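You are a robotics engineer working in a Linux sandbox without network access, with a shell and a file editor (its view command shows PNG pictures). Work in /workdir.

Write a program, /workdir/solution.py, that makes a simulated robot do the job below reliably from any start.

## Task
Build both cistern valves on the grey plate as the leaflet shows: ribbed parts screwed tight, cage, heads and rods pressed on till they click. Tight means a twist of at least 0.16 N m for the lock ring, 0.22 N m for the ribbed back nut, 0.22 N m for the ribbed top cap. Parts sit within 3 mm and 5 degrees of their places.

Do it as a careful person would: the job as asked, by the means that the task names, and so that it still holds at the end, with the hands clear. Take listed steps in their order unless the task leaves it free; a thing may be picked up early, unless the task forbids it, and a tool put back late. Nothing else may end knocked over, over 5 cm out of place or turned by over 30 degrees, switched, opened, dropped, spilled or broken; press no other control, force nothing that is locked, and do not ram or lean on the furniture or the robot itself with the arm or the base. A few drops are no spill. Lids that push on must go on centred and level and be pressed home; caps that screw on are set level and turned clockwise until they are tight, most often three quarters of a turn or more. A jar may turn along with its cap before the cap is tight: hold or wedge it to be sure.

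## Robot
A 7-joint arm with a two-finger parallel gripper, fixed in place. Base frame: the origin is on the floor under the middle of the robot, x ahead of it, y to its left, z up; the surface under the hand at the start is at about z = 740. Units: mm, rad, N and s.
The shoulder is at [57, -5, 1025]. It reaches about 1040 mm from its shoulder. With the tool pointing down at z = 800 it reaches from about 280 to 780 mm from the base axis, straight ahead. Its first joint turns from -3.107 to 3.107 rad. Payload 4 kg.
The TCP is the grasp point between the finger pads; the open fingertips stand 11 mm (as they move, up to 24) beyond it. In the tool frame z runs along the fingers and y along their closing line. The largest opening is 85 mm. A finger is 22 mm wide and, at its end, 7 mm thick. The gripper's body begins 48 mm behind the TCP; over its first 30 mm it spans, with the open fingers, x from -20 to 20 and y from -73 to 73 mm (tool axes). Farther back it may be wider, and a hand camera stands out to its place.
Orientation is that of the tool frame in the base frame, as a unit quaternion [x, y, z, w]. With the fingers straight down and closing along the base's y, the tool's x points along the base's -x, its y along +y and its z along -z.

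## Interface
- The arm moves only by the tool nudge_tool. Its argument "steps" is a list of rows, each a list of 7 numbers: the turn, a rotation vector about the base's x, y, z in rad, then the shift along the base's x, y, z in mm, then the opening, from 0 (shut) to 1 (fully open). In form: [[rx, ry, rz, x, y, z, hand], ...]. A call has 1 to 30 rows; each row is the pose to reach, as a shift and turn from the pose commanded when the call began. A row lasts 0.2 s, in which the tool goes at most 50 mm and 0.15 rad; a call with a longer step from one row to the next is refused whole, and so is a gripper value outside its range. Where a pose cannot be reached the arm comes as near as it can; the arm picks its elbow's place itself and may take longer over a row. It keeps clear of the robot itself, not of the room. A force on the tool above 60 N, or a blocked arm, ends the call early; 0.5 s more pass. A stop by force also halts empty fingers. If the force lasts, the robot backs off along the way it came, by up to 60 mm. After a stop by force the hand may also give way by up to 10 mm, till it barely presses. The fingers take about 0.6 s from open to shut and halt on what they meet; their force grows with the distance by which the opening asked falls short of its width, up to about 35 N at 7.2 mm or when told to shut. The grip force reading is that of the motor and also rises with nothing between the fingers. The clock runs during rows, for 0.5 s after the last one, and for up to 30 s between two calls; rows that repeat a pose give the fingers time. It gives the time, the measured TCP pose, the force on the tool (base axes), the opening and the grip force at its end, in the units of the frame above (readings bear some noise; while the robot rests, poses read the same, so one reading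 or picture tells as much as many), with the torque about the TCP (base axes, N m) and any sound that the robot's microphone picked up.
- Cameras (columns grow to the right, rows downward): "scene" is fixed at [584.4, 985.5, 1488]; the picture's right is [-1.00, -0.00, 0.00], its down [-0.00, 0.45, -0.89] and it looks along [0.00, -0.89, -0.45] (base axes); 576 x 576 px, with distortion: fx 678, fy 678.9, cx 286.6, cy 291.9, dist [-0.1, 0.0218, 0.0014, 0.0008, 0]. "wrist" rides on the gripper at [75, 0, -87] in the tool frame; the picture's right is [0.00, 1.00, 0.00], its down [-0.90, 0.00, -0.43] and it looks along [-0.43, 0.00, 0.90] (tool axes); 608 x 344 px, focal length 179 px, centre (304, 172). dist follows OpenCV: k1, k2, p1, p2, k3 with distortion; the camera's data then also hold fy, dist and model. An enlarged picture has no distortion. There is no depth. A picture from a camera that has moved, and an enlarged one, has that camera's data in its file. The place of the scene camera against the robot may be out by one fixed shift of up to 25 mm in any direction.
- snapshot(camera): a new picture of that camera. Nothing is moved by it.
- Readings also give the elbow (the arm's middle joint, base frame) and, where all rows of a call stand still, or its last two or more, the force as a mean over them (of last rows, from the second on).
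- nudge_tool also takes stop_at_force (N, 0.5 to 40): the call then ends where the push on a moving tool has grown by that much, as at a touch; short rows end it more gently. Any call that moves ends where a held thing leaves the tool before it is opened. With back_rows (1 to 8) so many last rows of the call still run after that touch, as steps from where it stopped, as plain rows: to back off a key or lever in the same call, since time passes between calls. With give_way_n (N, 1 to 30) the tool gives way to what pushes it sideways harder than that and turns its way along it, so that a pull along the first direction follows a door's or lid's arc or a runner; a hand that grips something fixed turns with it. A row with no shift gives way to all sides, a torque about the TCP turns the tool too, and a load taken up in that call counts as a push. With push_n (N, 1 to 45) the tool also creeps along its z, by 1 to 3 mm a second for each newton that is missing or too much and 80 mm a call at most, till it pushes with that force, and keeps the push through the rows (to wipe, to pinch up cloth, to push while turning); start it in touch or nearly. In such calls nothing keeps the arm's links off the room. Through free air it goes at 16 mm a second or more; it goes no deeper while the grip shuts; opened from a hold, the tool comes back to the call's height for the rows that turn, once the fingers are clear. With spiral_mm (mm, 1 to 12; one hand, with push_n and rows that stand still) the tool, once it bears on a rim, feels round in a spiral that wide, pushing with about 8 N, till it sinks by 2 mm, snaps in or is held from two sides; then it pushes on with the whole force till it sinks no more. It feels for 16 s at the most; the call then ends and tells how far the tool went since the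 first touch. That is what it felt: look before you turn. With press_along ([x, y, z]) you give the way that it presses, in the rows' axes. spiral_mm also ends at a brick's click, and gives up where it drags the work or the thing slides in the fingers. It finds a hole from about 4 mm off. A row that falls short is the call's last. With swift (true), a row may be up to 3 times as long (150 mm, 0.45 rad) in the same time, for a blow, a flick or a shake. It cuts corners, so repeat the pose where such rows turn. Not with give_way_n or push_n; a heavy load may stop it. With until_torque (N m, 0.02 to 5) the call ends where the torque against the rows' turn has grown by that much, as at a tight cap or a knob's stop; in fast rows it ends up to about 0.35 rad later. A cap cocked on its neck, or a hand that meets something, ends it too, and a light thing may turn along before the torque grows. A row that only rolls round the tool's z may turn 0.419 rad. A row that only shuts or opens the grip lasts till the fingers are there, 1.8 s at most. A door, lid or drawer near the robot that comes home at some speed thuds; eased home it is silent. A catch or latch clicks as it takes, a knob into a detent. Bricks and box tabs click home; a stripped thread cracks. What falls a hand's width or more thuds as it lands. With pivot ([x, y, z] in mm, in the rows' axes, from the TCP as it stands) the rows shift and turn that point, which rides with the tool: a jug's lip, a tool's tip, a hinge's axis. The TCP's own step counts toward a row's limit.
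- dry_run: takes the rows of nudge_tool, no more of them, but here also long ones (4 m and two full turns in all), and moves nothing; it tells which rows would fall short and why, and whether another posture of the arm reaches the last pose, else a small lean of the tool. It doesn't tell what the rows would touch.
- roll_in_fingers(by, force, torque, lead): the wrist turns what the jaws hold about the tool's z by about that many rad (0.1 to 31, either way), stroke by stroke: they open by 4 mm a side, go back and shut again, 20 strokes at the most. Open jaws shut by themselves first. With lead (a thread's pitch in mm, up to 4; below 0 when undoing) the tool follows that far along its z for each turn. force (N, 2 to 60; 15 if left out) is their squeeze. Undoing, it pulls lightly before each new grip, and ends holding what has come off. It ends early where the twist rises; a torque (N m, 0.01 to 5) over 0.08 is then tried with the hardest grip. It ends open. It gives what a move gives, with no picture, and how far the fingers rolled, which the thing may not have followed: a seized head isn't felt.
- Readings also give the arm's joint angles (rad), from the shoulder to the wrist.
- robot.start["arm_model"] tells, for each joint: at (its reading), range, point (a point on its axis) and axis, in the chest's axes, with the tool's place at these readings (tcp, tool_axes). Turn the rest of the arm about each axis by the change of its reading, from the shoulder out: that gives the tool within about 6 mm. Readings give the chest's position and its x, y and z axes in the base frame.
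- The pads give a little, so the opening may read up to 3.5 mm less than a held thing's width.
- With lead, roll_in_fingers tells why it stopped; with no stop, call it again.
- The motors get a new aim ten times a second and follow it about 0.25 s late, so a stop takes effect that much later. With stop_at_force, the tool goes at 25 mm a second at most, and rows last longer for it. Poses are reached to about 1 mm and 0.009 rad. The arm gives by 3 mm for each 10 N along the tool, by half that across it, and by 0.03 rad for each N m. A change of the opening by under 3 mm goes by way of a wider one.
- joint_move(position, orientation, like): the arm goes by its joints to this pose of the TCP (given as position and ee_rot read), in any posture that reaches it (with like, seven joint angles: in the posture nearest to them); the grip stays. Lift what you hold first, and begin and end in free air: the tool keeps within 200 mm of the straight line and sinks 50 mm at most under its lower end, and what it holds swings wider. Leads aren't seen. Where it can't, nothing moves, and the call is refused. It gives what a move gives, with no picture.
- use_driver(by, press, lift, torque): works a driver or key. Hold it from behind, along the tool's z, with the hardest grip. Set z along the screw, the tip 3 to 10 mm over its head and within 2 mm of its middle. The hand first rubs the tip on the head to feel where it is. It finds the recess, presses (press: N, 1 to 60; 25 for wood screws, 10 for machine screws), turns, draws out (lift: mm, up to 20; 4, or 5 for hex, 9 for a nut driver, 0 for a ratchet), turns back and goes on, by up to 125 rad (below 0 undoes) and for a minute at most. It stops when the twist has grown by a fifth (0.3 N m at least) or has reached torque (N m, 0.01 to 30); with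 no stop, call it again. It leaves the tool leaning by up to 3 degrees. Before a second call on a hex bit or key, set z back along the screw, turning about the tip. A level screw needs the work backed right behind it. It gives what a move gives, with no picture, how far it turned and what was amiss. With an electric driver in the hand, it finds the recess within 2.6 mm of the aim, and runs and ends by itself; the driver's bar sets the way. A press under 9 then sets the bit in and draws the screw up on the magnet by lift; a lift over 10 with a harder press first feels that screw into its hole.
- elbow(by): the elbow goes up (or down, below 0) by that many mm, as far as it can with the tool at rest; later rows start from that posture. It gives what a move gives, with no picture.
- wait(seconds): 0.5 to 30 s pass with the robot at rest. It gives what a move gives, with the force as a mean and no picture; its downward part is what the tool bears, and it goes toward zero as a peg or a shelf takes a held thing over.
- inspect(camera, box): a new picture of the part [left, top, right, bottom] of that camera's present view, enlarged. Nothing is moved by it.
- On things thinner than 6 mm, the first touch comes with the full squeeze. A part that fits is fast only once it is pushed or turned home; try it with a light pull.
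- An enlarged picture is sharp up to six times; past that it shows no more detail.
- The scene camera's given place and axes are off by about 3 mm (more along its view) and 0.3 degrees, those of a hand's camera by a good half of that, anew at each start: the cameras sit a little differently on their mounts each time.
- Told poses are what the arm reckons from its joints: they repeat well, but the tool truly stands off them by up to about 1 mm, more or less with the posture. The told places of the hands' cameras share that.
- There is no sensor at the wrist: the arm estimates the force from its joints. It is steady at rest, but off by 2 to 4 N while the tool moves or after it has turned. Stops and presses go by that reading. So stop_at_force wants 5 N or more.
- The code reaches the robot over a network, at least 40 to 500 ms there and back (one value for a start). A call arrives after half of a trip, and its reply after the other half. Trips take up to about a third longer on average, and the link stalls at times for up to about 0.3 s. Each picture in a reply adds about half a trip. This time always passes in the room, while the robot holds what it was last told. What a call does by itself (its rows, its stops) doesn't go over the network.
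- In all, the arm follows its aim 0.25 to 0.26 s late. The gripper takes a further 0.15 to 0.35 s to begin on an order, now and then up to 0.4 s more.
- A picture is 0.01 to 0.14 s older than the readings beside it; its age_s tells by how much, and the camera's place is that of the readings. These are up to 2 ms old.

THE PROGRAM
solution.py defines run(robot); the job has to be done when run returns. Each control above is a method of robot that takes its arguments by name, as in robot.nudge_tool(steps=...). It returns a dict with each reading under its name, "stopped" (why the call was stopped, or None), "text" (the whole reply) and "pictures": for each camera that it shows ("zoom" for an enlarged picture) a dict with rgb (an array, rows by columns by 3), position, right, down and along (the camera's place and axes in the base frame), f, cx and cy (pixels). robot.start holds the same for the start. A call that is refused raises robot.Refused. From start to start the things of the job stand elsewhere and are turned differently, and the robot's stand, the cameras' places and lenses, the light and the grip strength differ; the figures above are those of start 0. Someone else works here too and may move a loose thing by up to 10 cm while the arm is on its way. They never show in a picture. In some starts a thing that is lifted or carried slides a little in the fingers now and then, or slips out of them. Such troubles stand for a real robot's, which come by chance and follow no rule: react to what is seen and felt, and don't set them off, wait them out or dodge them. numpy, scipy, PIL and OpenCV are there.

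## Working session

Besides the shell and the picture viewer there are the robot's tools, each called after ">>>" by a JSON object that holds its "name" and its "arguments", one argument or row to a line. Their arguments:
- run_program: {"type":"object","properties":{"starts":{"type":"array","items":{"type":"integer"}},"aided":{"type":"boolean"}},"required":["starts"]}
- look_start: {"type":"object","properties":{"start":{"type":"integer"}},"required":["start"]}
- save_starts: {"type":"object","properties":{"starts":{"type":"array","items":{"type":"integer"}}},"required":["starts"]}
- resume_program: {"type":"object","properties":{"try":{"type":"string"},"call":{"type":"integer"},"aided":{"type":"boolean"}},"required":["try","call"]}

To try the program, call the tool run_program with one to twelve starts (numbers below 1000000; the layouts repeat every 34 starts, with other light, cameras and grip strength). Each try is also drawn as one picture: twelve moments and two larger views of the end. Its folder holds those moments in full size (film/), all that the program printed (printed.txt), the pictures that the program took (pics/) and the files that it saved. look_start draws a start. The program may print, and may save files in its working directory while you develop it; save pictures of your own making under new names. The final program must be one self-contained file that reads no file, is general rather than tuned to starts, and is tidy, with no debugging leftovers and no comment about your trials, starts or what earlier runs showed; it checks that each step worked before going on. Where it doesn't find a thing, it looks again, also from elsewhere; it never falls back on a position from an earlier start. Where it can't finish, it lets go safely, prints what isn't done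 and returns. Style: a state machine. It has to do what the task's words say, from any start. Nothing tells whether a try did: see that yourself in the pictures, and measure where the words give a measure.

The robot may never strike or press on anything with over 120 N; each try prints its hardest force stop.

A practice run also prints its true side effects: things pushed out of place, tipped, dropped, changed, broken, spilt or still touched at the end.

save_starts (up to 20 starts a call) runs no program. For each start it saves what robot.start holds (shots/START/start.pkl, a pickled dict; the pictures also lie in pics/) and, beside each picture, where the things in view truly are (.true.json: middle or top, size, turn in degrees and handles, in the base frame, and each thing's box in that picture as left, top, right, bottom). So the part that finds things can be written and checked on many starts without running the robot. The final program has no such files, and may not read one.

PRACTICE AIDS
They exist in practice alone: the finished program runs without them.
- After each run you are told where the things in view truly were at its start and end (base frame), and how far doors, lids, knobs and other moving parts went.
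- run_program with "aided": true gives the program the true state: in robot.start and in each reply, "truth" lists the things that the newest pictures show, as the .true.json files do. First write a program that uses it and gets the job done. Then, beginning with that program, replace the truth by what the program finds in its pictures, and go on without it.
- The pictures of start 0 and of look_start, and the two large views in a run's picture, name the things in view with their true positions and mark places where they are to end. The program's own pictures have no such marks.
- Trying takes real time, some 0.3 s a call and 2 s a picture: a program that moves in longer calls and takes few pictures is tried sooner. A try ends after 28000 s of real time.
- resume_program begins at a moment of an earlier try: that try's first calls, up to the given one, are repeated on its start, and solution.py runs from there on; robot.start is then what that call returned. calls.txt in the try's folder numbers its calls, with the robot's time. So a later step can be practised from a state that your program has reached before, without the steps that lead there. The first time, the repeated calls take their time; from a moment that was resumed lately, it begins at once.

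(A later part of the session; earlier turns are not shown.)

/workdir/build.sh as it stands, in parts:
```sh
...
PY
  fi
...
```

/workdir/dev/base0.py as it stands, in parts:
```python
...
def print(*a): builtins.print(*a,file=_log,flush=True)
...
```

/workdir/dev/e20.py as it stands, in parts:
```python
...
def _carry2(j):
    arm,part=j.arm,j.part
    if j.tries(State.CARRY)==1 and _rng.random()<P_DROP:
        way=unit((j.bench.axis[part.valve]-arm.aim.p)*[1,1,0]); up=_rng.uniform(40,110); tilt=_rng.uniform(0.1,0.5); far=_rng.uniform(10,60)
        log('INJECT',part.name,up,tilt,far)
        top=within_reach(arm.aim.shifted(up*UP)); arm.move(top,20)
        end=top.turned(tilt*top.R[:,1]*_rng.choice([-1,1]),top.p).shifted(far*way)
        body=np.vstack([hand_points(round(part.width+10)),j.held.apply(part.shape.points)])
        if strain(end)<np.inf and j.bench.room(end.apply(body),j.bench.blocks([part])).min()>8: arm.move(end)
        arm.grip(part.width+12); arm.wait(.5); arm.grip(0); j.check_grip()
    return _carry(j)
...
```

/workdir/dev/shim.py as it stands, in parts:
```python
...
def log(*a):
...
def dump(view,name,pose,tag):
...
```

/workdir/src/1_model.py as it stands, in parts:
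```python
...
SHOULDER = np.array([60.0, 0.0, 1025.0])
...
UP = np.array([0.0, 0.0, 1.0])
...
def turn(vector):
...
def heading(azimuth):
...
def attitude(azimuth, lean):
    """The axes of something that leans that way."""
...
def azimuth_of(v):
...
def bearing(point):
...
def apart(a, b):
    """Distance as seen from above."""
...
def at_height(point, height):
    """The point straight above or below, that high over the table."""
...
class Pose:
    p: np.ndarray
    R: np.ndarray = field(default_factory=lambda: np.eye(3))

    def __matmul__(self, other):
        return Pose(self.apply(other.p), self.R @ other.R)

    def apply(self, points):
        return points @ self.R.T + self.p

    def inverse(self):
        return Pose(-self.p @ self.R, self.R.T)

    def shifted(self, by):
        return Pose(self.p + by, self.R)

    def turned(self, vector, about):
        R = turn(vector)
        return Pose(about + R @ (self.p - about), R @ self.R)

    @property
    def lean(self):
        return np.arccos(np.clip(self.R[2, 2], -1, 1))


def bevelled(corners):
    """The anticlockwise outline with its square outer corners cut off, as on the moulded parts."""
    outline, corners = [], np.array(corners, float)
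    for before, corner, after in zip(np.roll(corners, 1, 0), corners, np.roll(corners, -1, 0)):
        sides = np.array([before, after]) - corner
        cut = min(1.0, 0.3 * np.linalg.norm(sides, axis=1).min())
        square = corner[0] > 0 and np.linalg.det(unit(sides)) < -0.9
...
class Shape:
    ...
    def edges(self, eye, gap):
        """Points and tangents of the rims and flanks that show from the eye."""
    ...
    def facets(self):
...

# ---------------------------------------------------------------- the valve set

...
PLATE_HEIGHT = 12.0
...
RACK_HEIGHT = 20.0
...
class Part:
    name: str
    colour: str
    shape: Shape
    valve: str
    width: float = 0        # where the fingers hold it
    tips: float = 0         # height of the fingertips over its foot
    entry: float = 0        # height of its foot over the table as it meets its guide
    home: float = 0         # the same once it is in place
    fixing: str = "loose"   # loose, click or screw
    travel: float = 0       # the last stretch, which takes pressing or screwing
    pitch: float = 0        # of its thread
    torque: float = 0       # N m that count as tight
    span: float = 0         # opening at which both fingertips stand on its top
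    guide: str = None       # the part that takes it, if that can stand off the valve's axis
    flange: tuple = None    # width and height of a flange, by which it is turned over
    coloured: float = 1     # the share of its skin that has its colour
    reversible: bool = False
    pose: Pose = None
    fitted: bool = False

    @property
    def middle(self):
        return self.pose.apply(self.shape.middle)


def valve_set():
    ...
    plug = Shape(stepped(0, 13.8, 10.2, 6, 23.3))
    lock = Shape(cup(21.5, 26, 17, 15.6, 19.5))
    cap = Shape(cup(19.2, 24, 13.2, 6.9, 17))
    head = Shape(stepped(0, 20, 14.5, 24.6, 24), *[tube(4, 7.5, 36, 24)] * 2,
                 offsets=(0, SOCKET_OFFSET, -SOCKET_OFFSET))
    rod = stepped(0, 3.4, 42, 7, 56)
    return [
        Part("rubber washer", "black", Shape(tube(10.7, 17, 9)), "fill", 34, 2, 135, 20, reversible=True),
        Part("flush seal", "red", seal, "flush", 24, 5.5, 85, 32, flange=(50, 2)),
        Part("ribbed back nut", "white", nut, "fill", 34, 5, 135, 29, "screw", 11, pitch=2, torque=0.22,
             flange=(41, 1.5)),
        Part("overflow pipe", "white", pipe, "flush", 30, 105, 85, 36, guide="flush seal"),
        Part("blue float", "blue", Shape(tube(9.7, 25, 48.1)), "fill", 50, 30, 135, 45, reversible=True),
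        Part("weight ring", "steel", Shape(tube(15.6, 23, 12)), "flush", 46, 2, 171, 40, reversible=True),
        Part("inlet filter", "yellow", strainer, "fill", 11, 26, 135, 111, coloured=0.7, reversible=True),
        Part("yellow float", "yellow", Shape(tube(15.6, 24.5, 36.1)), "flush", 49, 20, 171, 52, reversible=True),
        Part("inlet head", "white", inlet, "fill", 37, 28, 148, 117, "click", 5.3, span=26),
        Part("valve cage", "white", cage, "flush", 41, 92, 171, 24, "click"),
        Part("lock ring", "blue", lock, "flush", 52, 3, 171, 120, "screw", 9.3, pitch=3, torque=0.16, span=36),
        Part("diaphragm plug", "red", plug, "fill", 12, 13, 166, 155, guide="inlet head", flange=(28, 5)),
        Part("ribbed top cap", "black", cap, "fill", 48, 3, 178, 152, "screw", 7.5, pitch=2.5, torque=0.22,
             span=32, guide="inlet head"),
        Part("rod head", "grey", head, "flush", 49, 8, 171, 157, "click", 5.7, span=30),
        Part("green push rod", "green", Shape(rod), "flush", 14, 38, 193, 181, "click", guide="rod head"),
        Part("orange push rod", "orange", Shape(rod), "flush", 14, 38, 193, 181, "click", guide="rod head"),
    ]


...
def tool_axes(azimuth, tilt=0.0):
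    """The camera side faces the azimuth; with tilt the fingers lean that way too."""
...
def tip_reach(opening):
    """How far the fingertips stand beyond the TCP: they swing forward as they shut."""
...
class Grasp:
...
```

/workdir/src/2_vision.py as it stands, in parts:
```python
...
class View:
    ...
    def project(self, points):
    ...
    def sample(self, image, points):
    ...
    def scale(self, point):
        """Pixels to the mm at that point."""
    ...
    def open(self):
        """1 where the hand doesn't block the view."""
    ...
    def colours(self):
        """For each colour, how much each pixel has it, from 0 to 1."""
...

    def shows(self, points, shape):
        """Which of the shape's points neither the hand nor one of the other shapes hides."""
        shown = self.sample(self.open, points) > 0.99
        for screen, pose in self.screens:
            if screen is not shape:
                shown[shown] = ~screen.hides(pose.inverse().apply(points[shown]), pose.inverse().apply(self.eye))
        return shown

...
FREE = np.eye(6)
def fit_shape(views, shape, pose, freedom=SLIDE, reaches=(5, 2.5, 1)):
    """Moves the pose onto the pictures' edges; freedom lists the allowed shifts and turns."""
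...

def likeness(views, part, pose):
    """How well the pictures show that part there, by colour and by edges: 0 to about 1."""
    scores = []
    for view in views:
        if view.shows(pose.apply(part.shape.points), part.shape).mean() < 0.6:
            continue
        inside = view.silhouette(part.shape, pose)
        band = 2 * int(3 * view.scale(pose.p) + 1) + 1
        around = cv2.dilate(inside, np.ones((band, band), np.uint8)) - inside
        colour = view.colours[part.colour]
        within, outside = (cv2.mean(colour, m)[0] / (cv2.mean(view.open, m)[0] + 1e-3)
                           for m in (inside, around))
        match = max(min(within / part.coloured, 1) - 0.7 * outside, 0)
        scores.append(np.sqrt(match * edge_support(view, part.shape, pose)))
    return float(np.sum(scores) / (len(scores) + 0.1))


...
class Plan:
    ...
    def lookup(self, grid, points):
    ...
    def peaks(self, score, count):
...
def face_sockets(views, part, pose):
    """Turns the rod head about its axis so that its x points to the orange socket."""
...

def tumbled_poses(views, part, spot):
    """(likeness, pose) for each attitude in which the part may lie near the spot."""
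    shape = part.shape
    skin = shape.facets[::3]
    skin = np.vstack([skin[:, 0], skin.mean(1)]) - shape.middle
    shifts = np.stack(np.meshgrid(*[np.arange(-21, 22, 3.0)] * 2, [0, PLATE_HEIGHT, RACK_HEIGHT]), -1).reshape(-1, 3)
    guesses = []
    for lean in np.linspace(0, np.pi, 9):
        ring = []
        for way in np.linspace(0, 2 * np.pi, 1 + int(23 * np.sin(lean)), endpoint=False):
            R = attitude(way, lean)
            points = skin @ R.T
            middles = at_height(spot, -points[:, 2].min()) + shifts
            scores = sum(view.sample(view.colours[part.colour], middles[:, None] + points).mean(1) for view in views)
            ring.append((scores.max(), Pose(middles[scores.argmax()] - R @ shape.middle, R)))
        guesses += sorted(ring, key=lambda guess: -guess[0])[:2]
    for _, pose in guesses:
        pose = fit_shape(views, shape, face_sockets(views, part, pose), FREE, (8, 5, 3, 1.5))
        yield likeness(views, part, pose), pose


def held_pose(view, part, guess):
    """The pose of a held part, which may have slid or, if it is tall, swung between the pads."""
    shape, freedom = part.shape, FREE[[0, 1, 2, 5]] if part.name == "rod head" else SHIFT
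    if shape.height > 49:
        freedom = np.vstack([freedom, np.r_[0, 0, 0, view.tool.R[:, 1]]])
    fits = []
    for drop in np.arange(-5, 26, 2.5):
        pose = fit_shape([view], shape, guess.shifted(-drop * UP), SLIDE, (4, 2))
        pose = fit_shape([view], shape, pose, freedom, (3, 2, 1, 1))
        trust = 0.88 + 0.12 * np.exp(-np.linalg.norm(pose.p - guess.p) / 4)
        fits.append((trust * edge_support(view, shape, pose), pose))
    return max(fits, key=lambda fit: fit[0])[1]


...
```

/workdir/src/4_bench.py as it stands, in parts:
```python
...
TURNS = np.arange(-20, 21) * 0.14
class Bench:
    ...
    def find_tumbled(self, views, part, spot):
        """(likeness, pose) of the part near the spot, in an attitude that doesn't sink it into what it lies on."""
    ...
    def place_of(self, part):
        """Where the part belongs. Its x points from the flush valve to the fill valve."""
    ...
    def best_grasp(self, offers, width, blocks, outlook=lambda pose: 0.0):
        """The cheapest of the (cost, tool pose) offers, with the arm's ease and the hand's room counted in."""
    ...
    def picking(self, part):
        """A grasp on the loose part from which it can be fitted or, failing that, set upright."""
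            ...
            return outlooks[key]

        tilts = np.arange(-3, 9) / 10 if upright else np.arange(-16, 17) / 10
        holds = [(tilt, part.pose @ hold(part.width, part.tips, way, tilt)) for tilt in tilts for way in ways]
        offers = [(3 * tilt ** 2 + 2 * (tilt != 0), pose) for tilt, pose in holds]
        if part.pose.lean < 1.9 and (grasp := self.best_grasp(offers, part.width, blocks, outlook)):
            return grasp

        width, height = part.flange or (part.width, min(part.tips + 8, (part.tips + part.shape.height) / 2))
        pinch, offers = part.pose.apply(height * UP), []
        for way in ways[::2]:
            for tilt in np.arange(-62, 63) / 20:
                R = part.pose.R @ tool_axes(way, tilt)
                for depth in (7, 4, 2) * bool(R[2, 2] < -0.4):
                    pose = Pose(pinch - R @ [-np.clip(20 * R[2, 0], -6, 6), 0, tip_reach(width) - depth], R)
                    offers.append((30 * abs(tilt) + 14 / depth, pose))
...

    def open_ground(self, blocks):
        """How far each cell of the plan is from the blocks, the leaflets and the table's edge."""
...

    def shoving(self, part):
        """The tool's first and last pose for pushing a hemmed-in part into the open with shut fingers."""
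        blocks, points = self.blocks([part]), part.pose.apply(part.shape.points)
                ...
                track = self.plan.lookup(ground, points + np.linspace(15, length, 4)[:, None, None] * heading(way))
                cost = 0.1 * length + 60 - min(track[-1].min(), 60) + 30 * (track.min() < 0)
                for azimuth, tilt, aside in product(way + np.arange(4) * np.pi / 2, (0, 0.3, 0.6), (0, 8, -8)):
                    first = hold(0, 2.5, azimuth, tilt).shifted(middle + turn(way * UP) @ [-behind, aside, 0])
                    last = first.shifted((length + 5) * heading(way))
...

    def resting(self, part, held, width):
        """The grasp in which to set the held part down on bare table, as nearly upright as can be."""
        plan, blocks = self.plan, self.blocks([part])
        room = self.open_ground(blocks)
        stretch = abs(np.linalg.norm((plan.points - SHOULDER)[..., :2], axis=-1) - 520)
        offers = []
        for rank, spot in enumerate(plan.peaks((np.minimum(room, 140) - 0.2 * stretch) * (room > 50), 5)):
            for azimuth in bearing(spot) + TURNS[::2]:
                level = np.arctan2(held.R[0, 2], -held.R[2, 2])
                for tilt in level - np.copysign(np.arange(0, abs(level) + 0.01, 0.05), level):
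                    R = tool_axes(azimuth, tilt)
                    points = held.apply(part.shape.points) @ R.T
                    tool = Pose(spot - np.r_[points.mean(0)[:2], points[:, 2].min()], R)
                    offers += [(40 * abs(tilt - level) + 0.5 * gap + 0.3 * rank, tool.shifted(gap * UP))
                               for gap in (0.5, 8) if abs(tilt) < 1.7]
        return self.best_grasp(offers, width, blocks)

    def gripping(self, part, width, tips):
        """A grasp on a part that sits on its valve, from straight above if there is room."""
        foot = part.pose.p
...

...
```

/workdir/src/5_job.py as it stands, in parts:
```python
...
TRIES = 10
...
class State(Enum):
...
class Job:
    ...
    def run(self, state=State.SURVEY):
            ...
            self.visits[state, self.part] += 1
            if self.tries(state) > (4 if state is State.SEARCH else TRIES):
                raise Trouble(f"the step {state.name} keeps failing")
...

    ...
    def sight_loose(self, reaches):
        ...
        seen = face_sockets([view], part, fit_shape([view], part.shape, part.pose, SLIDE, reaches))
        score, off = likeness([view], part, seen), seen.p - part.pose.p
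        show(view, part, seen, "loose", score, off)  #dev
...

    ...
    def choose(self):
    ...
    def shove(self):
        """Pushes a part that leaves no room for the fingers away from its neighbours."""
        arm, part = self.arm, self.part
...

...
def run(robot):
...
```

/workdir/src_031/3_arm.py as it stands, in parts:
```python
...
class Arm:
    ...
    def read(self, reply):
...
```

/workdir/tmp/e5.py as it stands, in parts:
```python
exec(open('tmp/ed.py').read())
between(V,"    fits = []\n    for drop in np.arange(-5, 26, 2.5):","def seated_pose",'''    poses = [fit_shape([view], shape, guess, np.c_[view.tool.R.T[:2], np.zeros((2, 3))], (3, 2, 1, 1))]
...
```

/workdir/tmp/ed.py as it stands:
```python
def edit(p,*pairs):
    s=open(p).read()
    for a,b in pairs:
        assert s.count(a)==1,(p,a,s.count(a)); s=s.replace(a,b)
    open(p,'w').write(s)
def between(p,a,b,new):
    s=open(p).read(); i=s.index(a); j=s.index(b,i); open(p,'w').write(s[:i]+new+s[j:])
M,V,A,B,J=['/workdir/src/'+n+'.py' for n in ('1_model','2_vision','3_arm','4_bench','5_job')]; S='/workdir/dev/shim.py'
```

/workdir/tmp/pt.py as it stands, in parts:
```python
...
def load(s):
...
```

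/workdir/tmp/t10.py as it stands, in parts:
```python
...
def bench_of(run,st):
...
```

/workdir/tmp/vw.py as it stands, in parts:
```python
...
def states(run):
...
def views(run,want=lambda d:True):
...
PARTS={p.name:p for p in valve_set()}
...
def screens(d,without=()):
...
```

View /tmp/m.png

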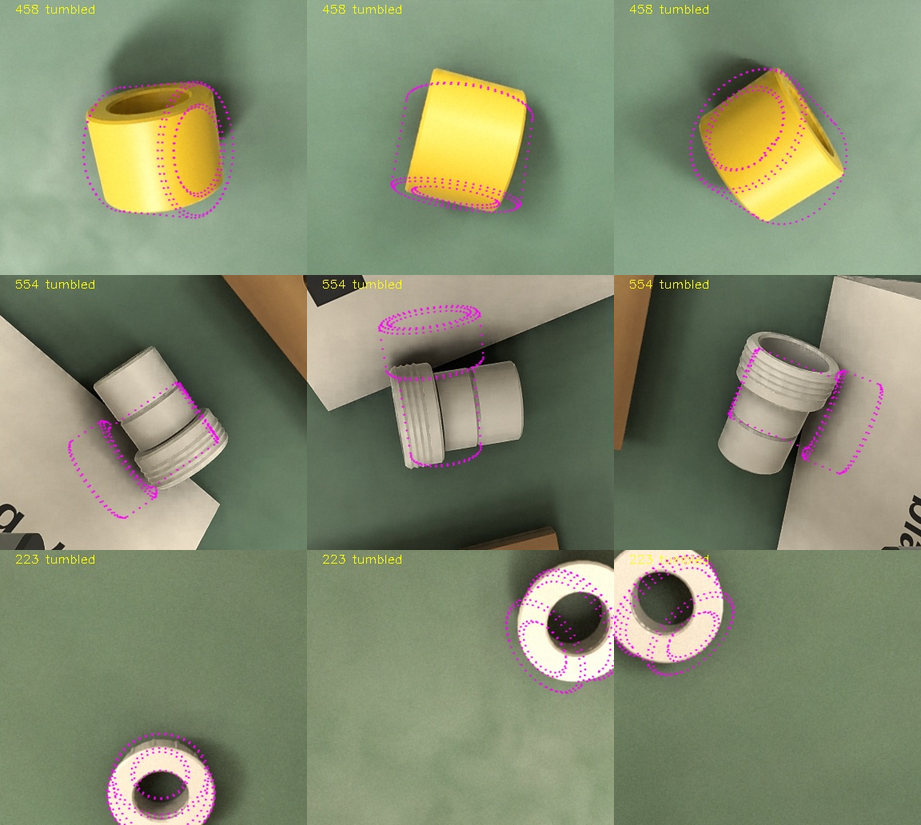

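```bash
cd /workdir && tmp/S 032_start42 175 200 170 | grep hold | cut -c1-150; tmp/S 032_start41 520 560 170 | cut -c1-150 | uniq; cat > tmp/e6.py <<'EOF'
exec(open('tmp/ed.py').read())
edit(M,('''    @property
    def points(self):
        return self.facets[:, 0]
''','''    @property
    def points(self):
        return self.facets[:, 0]

    @cached_property
    def rests(self):
        """The leans at which the shape can lie still on a table."""
        leans = np.linspace(0, np.pi, 181)
        heights = ((self.corners - [0, self.height / 2]) @ [np.sin(leans), -np.cos(leans)]).max(0)
        return leans[heights == ndimage.minimum_filter(heights, 5)]
'''))
between(V,"def tumbled_poses","def held_pose",'''def tumbled_poses(views, part, spot):
    """(likeness, pose) for each attitude in which the part may lie near the spot."""
    shape, grain = part.shape, max(part.shape.extent / 12, 2.2)
    skin = shape.facets[::len(shape.facets) // 40 | 1].mean(1)
    shifts = np.array(list(product(*[np.arange(-9, 10) * grain] * 2, (0, PLATE_HEIGHT, RACK_HEIGHT))))
    edge_maps = [view.edge_maps(grain * view.scale(spot)) for view in views]

    def best_shift(R):
        pose = Pose(at_height(spot - R @ shape.middle, -(shape.points @ R[2]).min()), R)
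        scores = sum(view.sample(view.colours[part.colour], shifts[:, None] + pose.apply(skin)).mean(1)
                     * view.outline_match(maps, shape, pose, shifts) for view, maps in zip(views, edge_maps))
        return scores.max(), pose.shifted(shifts[scores.argmax()])

    propped = [lean for lean in np.arange(1, 10) * np.pi / 10 if abs(shape.rests - lean).min() > 0.15]
    for lean in [*shape.rests, *propped]:
        ways = np.linspace(0, 2 * np.pi, 1 + int(31 * np.sin(lean)), endpoint=False)
        guesses = sorted((best_shift(attitude(way, lean)) for way in ways), key=lambda guess: -guess[0])
        for _, pose in guesses[:1 if lean in propped else 3]:
            pose = fit_shape(views, shape, face_sockets(views, part, pose), FREE, (3 * grain, 2 * grain, 3, 1.5))
            yield likeness(views, part, pose), pose


''')
edit(V,('''    def shows(self, points, shape):
''','''    def edge_maps(self, spread):
        """For each of eight directions, how strong an edge runs that way within so many pixels."""
        gx, gy = self.gradient
        slopes = [np.linalg.norm(gy * np.cos(a) - gx * np.sin(a), axis=2) for a in np.arange(8) * np.pi / 8]
        near = cv2.getStructuringElement(cv2.MORPH_ELLIPSE, (int(spread) | 1,) * 2)
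        strengths = (np.maximum(slopes[i] - 1.5 * slopes[i - 4] - 2, 0) * self.open for i in range(8))
        return np.array([cv2.GaussianBlur(cv2.dilate(s / (s + 3), near), (0, 0), spread / 2) for s in strengths])

    def outline_match(self, edge_maps, shape, pose, shifts):
        """For each of the shifts, how well the shape's edges lie on those of the maps."""
        points, tangents = shape.edges(pose.inverse().apply(self.eye), shape.extent / 5)
        points, middle = pose.apply(points), pose.apply(shape.middle)
        pixels = self.project(points)
        along = self.project(points + 0.1 * tangents @ pose.R.T) - pixels
        directions = np.round(azimuth_of(along.T) * 8 / np.pi).astype(int) % 8
        pixels = pixels + (self.project(middle + shifts) - self.project(middle))[:, None]
        columns, rows = np.clip(pixels + 0.5, 0, self.size - 1).astype(int).transpose(2, 0, 1)
        return edge_maps[directions, rows, columns].mean(1)

    def shows(self, points, shape):
'''),('''def likeness(views, part, pose):
    """How well the pictures show that part there, by colour and by edges: 0 to about 1."""
''','''def likeness(views, part, pose, least=0.6):
    """How well the pictures show that part there, by colour and by edges: 0 to about 1.

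    A picture counts if at least that share of the part is in view.
    """
'''),(".mean() < 0.6:",".mean() < least:"))
edit(J,("score, off = likeness([view], part, seen), seen.p","score, off = likeness([view], part, seen, 0.15), seen.p"))
EOF
python3 tmp/e6.py; cat > tmp/tb.py <<'EOF'
from t10 import *
import multiprocessing as mp, re
def one(run):
    D=views(run,lambda d:d['tag']=='tumbled'); st=states(run)[-1]; b=bench_of(run,st); out=[]
    spots={int(m[0]):np.array(m[1].split(),float) for m in re.findall(r'\n(\d+) tumbled [a-z ]*\[(.*?)\]',open(f'/workdir/runs/{run}/log.txt').read())}
    seen=Counter()
    for k in range(0,len(D),3):
        d=D[k]; vs=[x.pop('view') for x in D[k:k+3]]; part=b[d['name']]; t=d['truth'][d['name']]
        off=apart(spots[d['n']],t['centre']); key=(d['name'],tuple(t['centre']),off<40); seen[key]+=1
        if seen[key]>2 or (t['tilt']==0 and seen['up',d['name']]>0): continue
        for v in vs: v.screens=screens(d)
        t0=time.time(); s,P=b.find_tumbled(vs,part,spots[d['n']]); e=P.apply(part.shape.middle)-t['centre']
        lean=np.degrees(P.lean); good=np.linalg.norm(e)<2.5 and min(abs(lean-t['tilt']),abs(180-lean-t['tilt']) if part.reversible else 99)<4
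        out.append((good,off,s,time.time()-t0))
        if (off<60 and (not good or s<.5)) or (off>=60 and s>.3): print(run,d['n'],d['name'],'off %.0f score %.2f lean %.0f true %d'%(off,s,lean,t['tilt']),e,flush=True)
    return out
if __name__=='__main__':
    R=np.array(sum(mp.Pool(2).map(one,sys.argv[1:],1),[])); print('good',R[:,0].sum(),'of',(R[:,1]<60).sum(),'false spots',(R[:,1]>=60).sum(),'time %.1f'%R[:,3].mean())
EOF
cd tmp; timeout 570 python3 tb.py $(cd ../runs; ls -d 032_*)
```

```text
175 hold 93.05 ((6.190880581973843, 57), 0.7734159906917872, ([-1.09, 0.84, 0. , 2.14, -1.83, 0.72, -0.26]))
183 hold 68.83 ((0.0, 57), 1.0994273465132127, ([-1.87, 1.32, 0. , 1.04, -0.82, 1.6 , 2.53]))
198 hold 81.06 ((0.0, 57), 1.1327556068584852, ([-0.81, 1.29, 0. , 1.17, 0.88, 1.54, -2.55]))
520 tumbled inlet filter [486. -582. 745.4] 0.58 90.29 TRUE d [-0.4 0.8 0.4] foot -2 yaw -60 tilt 90
520 == APPROACH inlet filter 2 clicks 0 real 964
520 hold inf None
520 hold 61.65 ((2.58566951441977, 16), 0.12275006090290397, ([-0.95, 1.17, 0. , 0.77, -0.02, 1.08, -1.67]))
523 loose inlet filter 0.61 [0.05 -0.05 0. ] TRUE d [-0.3 0.7 0.4] foot -2 yaw -60 tilt 90
523 == PICK inlet filter 2 clicks 0 real 970
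525 loose inlet filter 0.58 [-0.02 0.06 0. ] TRUE d [-0.4 0.8 0.4] foot -2 yaw -60 tilt 90
527 gripped inlet filter TRUE d [0. 0.1 0.5] foot -2 yaw -60 tilt 90
528 == SET_DOWN inlet filter 1 clicks 0 real 976
528 hold 33.49 ((0.0, 27), 1.249709122756073, ([-0.2 , 1.38, 0. , 0.99, -1.59, 1.1 , 2.32]))
543 tumbled inlet filter [842.99 134.27 759.55] 0.61 90.28 TRUE d [-0.6 1.2 0.7] foot -1 yaw 154 tilt 90
543 == CHOOSE inlet filter 1 clicks 0 real 1019
543 == APPROACH inlet filter 3 clicks 0 real 1019
543 hold inf None
543 hold 41.20 ((0.0, 27), 0.9756628285169855, ([-0.17, 1.36, 0. , 0.82, -1.18, 1.03, 1.97]))
548 loose inlet filter 0.61 [0.06 -0.43 0. ] TRUE d [-0.5 0.8 0.7] foot -1 yaw 154 tilt 90
548 == PICK inlet filter 3 clicks 0 real 1033
550 loose inlet filter 0.62 [0.18 -0.09 0. ] TRUE d [-0.3 0.7 0.7] foot -1 yaw 154 tilt 90
552 gripped inlet filter TRUE d [-0.6 0.8 0.7] foot -2 yaw 153 tilt 90
553 == SET_DOWN inlet filter 2 clicks 0 real 1038
553 hold 10.73 ((0.0, 27), 0.6006732967116046, ([-1.05, 0.74, 0. , 2.05, 1.65, 0.46, 0.67]))
556 == RECOVER inlet filter 2 clicks 0 real 1045
559 dropped inlet filter TRUE d [980.0, 230.0, 745.0] foot -2 yaw 152 tilt 90
559 == SEARCH inlet filter 1 clicks 0 real 1049
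 File "solution.py", line 1852, in run
 job.run()
 ~~~~~~~^^
 File "solution.py", line 1934, in _jrun
 _Jrun(j,setup(j,state) or state)
 ~~~~~^^^^^^^^^^^^^^^^^^^^^^^^^^^
 File "solution.py", line 1305, in run
 raise Trouble(f"the step {state.name} keeps failing")
<run_path>.Trouble: the step APPROACH keeps failing

032_start38 676 overflow pipe off 62 score 0.73 lean 93 true 93 [0.75 0.25 0.2 ]
032_start42 223 ribbed back nut off 45 score 0.20 lean 174 true 180 [ 8.36  5.65 17.39]
032_start42 280 ribbed back nut off 45 score 0.19 lean 171 true 180 [ 7.97  7.31 16.9 ]
good 54.0 of 55 false spots 11 time 6.3
```

```bash
cd /workdir && cat > tmp/e7.py <<'EOF'
exec(open('tmp/ed.py').read())
between(M,"    @cached_property\n    def rests","# ---------------------------------------------------------------- the valve set",'''    @cached_property
    def falls(self):
        """For each degree of lean, the lean at which the shape comes to rest on a table."""
        mass = [(cut * np.arange(cut.shape[1])).sum(1) for _, _, cut in self.solids]
        centre = sum(m @ np.arange(-5, len(m) - 5) for m in mass) / sum(m.sum() for m in mass) * self.CELL
        leans = np.radians(np.arange(181))
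        heights = ((self.corners - [0, centre]) @ [np.sin(leans), -np.cos(leans)]).max(0)
        ends = np.arange(181)
        for _ in leans:
            near = np.clip(ends + [[0], [-1], [1]], 0, 180)
            ends = np.choose(heights[near].argmin(0), near)
        return leans[ends]


''')
edit(V,('''    propped = [lean for lean in np.arange(1, 10) * np.pi / 10 if abs(shape.rests - lean).min() > 0.15]
    for lean in [*shape.rests, *propped]:
''','''    rests = np.unique(shape.falls)
    propped = [lean for lean in np.arange(1, 10) * np.pi / 10 if abs(rests - lean).min() > 0.15]
    for lean in [*rests, *propped]:
'''))
EOF
python3 tmp/e7.py; cd tmp; python3 - <<'EOF'
from vw import *
for n,p in PARTS.items():
    f=np.round(np.degrees(p.shape.falls)).astype(int); print(n,[(int(r),int(np.where(f==r)[0].max())) for r in np.unique(f)])
EOF
```

```text
rubber washer [(0, 78), (90, 101), (180, 180)]
flush seal [(0, 83), (180, 180)]
ribbed back nut [(0, 71), (103, 114), (180, 180)]
overflow pipe [(0, 20), (94, 169), (180, 180)]
blue float [(0, 47), (90, 132), (180, 180)]
weight ring [(0, 77), (90, 102), (180, 180)]
inlet filter [(0, 13), (90, 166), (180, 180)]
yellow float [(0, 55), (90, 124), (180, 180)]
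inlet head [(0, 26), (83, 141), (180, 180)]
valve cage [(0, 21), (90, 153), (180, 180)]
lock ring [(0, 69), (90, 106), (180, 180)]
diaphragm plug [(0, 65), (90, 97), (121, 162), (180, 180)]
ribbed top cap [(0, 68), (90, 103), (180, 180)]
rod head [(0, 56), (72, 109), (145, 163), (180, 180)]
green push rod [(0, 3), (85, 161), (180, 180)]
orange push rod [(0, 3), (85, 161), (180, 180)]
```

```bash
cd /workdir && cat > tmp/e8.py <<'EOF'
exec(open('tmp/ed.py').read())
edit(M,("    flange: tuple = None    # width and height of a flange, by which it is turned over\n","    girths: tuple = ()      # other (width, height) places at which it is held to turn it over\n"),
("flange=(50, 2))","girths=((50, 2),))"),("flange=(41, 1.5))","girths=((41, 1.5),))"),("flange=(28, 5))","girths=((28, 5),))"),
('guide="flush seal")','guide="flush seal",\n             girths=((30, 113), (30, 70), (30, 30)))'),
('"click", 5.3, span=26)','"click", 5.3, span=26,\n             girths=((37, 40), (29, 14)))'),
('171, 24, "click")','171, 24, "click", girths=((41, 100), (60, 7)))'))
between(B,"        width, height = part.flange","    def open_ground",'''        for width, height in part.girths or [(part.width, (part.tips + part.shape.height) / 2)]:
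            pinch, offers = part.pose.apply(height * UP), []
            for way, tilt in product(ways[::2], np.arange(-62, 63) / 20):
                R = part.pose.R @ tool_axes(way, tilt)
                for depth in (7, 4, 2) * bool(R[2, 2] < -0.4):
                    pose = Pose(pinch - R @ [-np.clip(20 * R[2, 0], -6, 6), 0, tip_reach(width) - depth], R)
                    offers.append((30 * abs(tilt) + 14 / depth, pose))
            if grasp := self.best_grasp(offers, width, blocks):
                return Grasp(grasp.pose, width, grasp.opening, fitting=False)
        return None

''')
between(B,"    def resting","    def gripping",'''    def resting(self, part, held, width):
        """The grasp in which to set the held part down on bare table, so that it rests as upright as can be."""
        plan, blocks = self.plan, self.blocks([part])
        room = self.open_ground(blocks)
        stretch = abs(np.linalg.norm((plan.points - SHOULDER)[..., :2], axis=-1) - 520)
        spots = plan.peaks((np.minimum(room, 140) - 0.2 * stretch) * (room > 50) * (stretch < 190), 5)
        level, offers = np.arctan2(held.R[0, 2], -held.R[2, 2]), []
        for lean in range(0, int(np.degrees(abs(level))) + 4, 3):
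            rest = part.shape.falls[min(lean + 5, 180)]
            cost = 30 * rest + 40 * abs(np.radians(lean) - rest)
            tilt = level - np.copysign(np.radians(lean), level)
            for (rank, spot), angle in product(enumerate(spots), TURNS[::2] if abs(tilt) < 1.7 else []):
                R = tool_axes(bearing(spot) + angle, tilt)
                points = held.apply(part.shape.points) @ R.T
                tool = Pose(spot - np.r_[points.mean(0)[:2], points[:, 2].min()], R)
                offers += [(cost + 0.5 * gap + 0.3 * rank, tool.shifted(gap * UP)) for gap in (0.5, 8)]
        return self.best_grasp(offers, width, blocks)

''')
EOF
python3 tmp/e8.py; cd tmp; cat > sim.py <<'EOF'
from t10 import *
import multiprocessing as mp, vw
L=[]; vw.log=lambda *a:L.append(a)
def lay(p,mid,way,lean,z=0):
    R=attitude(way,lean)@turn(np.random.uniform(0,6.3)*UP); return Pose(at_height(mid-R@p.shape.middle,z-(p.shape.points@R[2]).min()),R)
def one(run):
    S=states(run); st=[s for s in S if s['state']=='CHOOSE'][0]; b=bench_of(run,st); rng=np.random.default_rng(int(run[9:])+SEED); np.random.seed(1); out=[]
    for p in b.parts:
        if p.pose and (not ONLY or p.name in ONLY):
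            base=p.pose.p; ground=b.open_ground(b.blocks([p]))
            for lean in np.unique(p.shape.falls):
                if (p.shape.falls==lean).sum()<20 or (lean>3 and (p.reversible or p.shape.height>50)): continue
                for _ in range(99):
                    mid=base+rng.uniform(0,110)*heading(rng.uniform(0,6.3)); p.pose=lay(p,mid,rng.uniform(0,6.3),lean)
                    if b.plan.lookup(ground,p.pose.apply(p.shape.points)).min()>0: break
                txt=[]; ok=False; t0=time.time(); gap=b.plan.lookup(ground,p.pose.apply(p.shape.points)).min()
                for step in range(6):
                    g=b.picking(p)
                    if g is None:
                        e=b.shoving(p)
                        if e is None: txt.append('NOSHOVE'); break
                        p.pose=p.pose.shifted(e[1].p-e[0].p); txt.append('shove'); continue
                    if g.fitting: ok=True; txt.append('fit(%.0f,%.0f)'%(L[-1][1],180-np.degrees((g.pose.inverse()@p.pose).lean))); break
                    held=g.pose.inverse()@p.pose; r=b.resting(p,held,g.width)
                    if r is None: txt.append('NOREST'); break
                    P=r.pose@held; end=p.shape.falls[int(round(np.degrees(P.lean)))]; txt.append('set %.0f>%.0f'%(np.degrees(P.lean),np.degrees(end)))
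                    p.pose=lay(p,P.apply(p.shape.middle),azimuth_of(P.R[:,2]),end)
                out.append((p.name,round(np.degrees(lean)),ok,'%s r%.0f gap%.0f '%(run[9:],apart(mid,SHOULDER),gap)+' '.join(txt),len(txt),time.time()-t0))
        p.pose=b.place_of(p); p.fitted=True
    return out
SEED=int(sys.argv[1]); ONLY=sys.argv[2:]
if __name__=='__main__':
    R=sum(mp.Pool(2).map(one,[f'031_start{s}' for s in (0,5,12,14,15,16,17)]+['032_start35','032_start38','032_start47'],1),[])
    pickle.dump(R,open('sim.pkl','wb'))
    for key in dict.fromkeys(r[:2] for r in R):
        rs=[r for r in R if r[:2]==key]; print(key,'%d/%d'%(sum(r[2] for r in rs),len(rs)),'steps %.1f t %.0f'%(np.mean([r[4] for r in rs]),max(r[5] for r in rs)),' | '.join(r[3][:70] for r in rs if not r[2]))
EOF
timeout 575 python3 sim.py 0
```

```text
('rubber washer', 0) 10/10 steps 1.0 t 0 
('rubber washer', 90) 10/10 steps 1.2 t 2 
('flush seal', 0) 10/10 steps 1.0 t 0 
('flush seal', 180) 10/10 steps 2.2 t 3 
('ribbed back nut', 0) 10/10 steps 1.0 t 0 
('ribbed back nut', 103) 10/10 steps 1.3 t 2 
('ribbed back nut', 180) 10/10 steps 2.1 t 3 
('overflow pipe', 0) 10/10 steps 1.0 t 0 
('overflow pipe', 94) 10/10 steps 1.2 t 1 
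('blue float', 0) 10/10 steps 1.0 t 1 
('blue float', 90) 10/10 steps 1.0 t 0 
('weight ring', 0) 10/10 steps 1.0 t 0 
('weight ring', 90) 10/10 steps 1.4 t 1 
('inlet filter', 90) 8/10 steps 1.8 t 10 38 r785 gap10 shove shove shove shove shove shove | 47 r891 gap40 NOSHOVE
('yellow float', 0) 10/10 steps 1.0 t 0 
('yellow float', 90) 10/10 steps 1.0 t 1 
('inlet head', 0) 10/10 steps 1.0 t 0 
('inlet head', 83) 10/10 steps 1.0 t 0 
('inlet head', 180) 10/10 steps 2.0 t 2 
('valve cage', 0) 10/10 steps 1.0 t 0 
('valve cage', 90) 10/10 steps 1.3 t 2 
('lock ring', 0) 10/10 steps 1.0 t 0 
('lock ring', 90) 10/10 steps 1.0 t 0 
('lock ring', 180) 10/10 steps 2.0 t 1 
('diaphragm plug', 0) 10/10 steps 1.0 t 2 
('diaphragm plug', 90) 10/10 steps 1.0 t 0 
('diaphragm plug', 121) 10/10 steps 2.0 t 3 
('ribbed top cap', 0) 10/10 steps 1.0 t 0 
('ribbed top cap', 90) 10/10 steps 1.1 t 2 
('ribbed top cap', 180) 10/10 steps 2.0 t 2 
('rod head', 0) 9/9 steps 1.0 t 1 
('rod head', 72) 9/9 steps 1.0 t 2 
('rod head', 145) 8/9 steps 2.4 t 12 12 r830 gap79 shove shove shove shove shove shove
('green push rod', 85) 9/10 steps 1.5 t 10 12 r851 gap79 shove shove shove shove shove shove
('orange push rod', 85) 9/9 steps 1.3 t 2 
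```

```bash
cd /workdir && cat > tmp/e9.py <<'EOF'
exec(open('tmp/ed.py').read())
edit(B,('''                cost = 0.1 * length + 60 - min(track[-1].min(), 60) + 30 * (track.min() < 0)
                for azimuth, tilt, aside in product(way + np.arange(4) * np.pi / 2, (0, 0.3, 0.6), (0, 8, -8)):
''','''                stretch = max(apart(middle + length * heading(way), SHOULDER) - 600, 0)
                cost = 0.1 * length + stretch + max(60 - track[-1].min(), 0) + 60 * (track.min() < 0)
                for azimuth, tilt, aside in product(way + np.arange(4) * np.pi / 2, (0, 0.3, 0.6, 0.9), (0, 8, -8)):
'''),("pushing a hemmed-in part into the open with shut fingers","pushing a part into the open, or nearer, with shut fingers"))
edit(J,("Pushes a part that leaves no room for the fingers away from its neighbours.","Pushes a part that offers no grasp to a better place."),
("(4 if state is State.SEARCH else TRIES)","(4 if state in (State.SEARCH, State.SHOVE) else TRIES)"))
EOF
python3 tmp/e9.py; cd tmp; timeout 575 python3 sim.py 1 | grep -v ' \([0-9]*\)/\1 ';  timeout 275 python3 sim.py 2 'inlet filter' 'green push rod' 'rod head' | grep -v ' \([0-9]*\)/\1 '; python3 - <<'EOF'
import pickle
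for r in pickle.load(open('sim.pkl','rb')):
    if r[4]>2: print(r[:4])
EOF
```

```text
('inlet filter', 90) 9/10 steps 2.0 t 7 47 r898 gap21 NOSHOVE
('inlet filter', 90, True, '5 r793 gap110 set 90>90 set 90>90 fit(15,92)')
('inlet filter', 90, True, '14 r748 gap14 shove shove fit(25,86)')
('inlet filter', 90, True, '38 r862 gap36 shove shove set 90>90 fit(15,86)')
```

```bash
cd /workdir && sed -i "s/_rng.random()<P_DROP/_rng.random()<{'rubber washer':.1,'weight ring':.2,'blue float':.3,'yellow float':.3}.get(part.name,P_DROP)/; s/tilt=_rng.uniform(0.1,0.5)/tilt=_rng.uniform(0.1,0.4) if part.shape.height>36.5 else _rng.uniform(.3,.9)/" dev/e20.py && ./build.sh dev dev/e20.py
```

```text
(no output)
```

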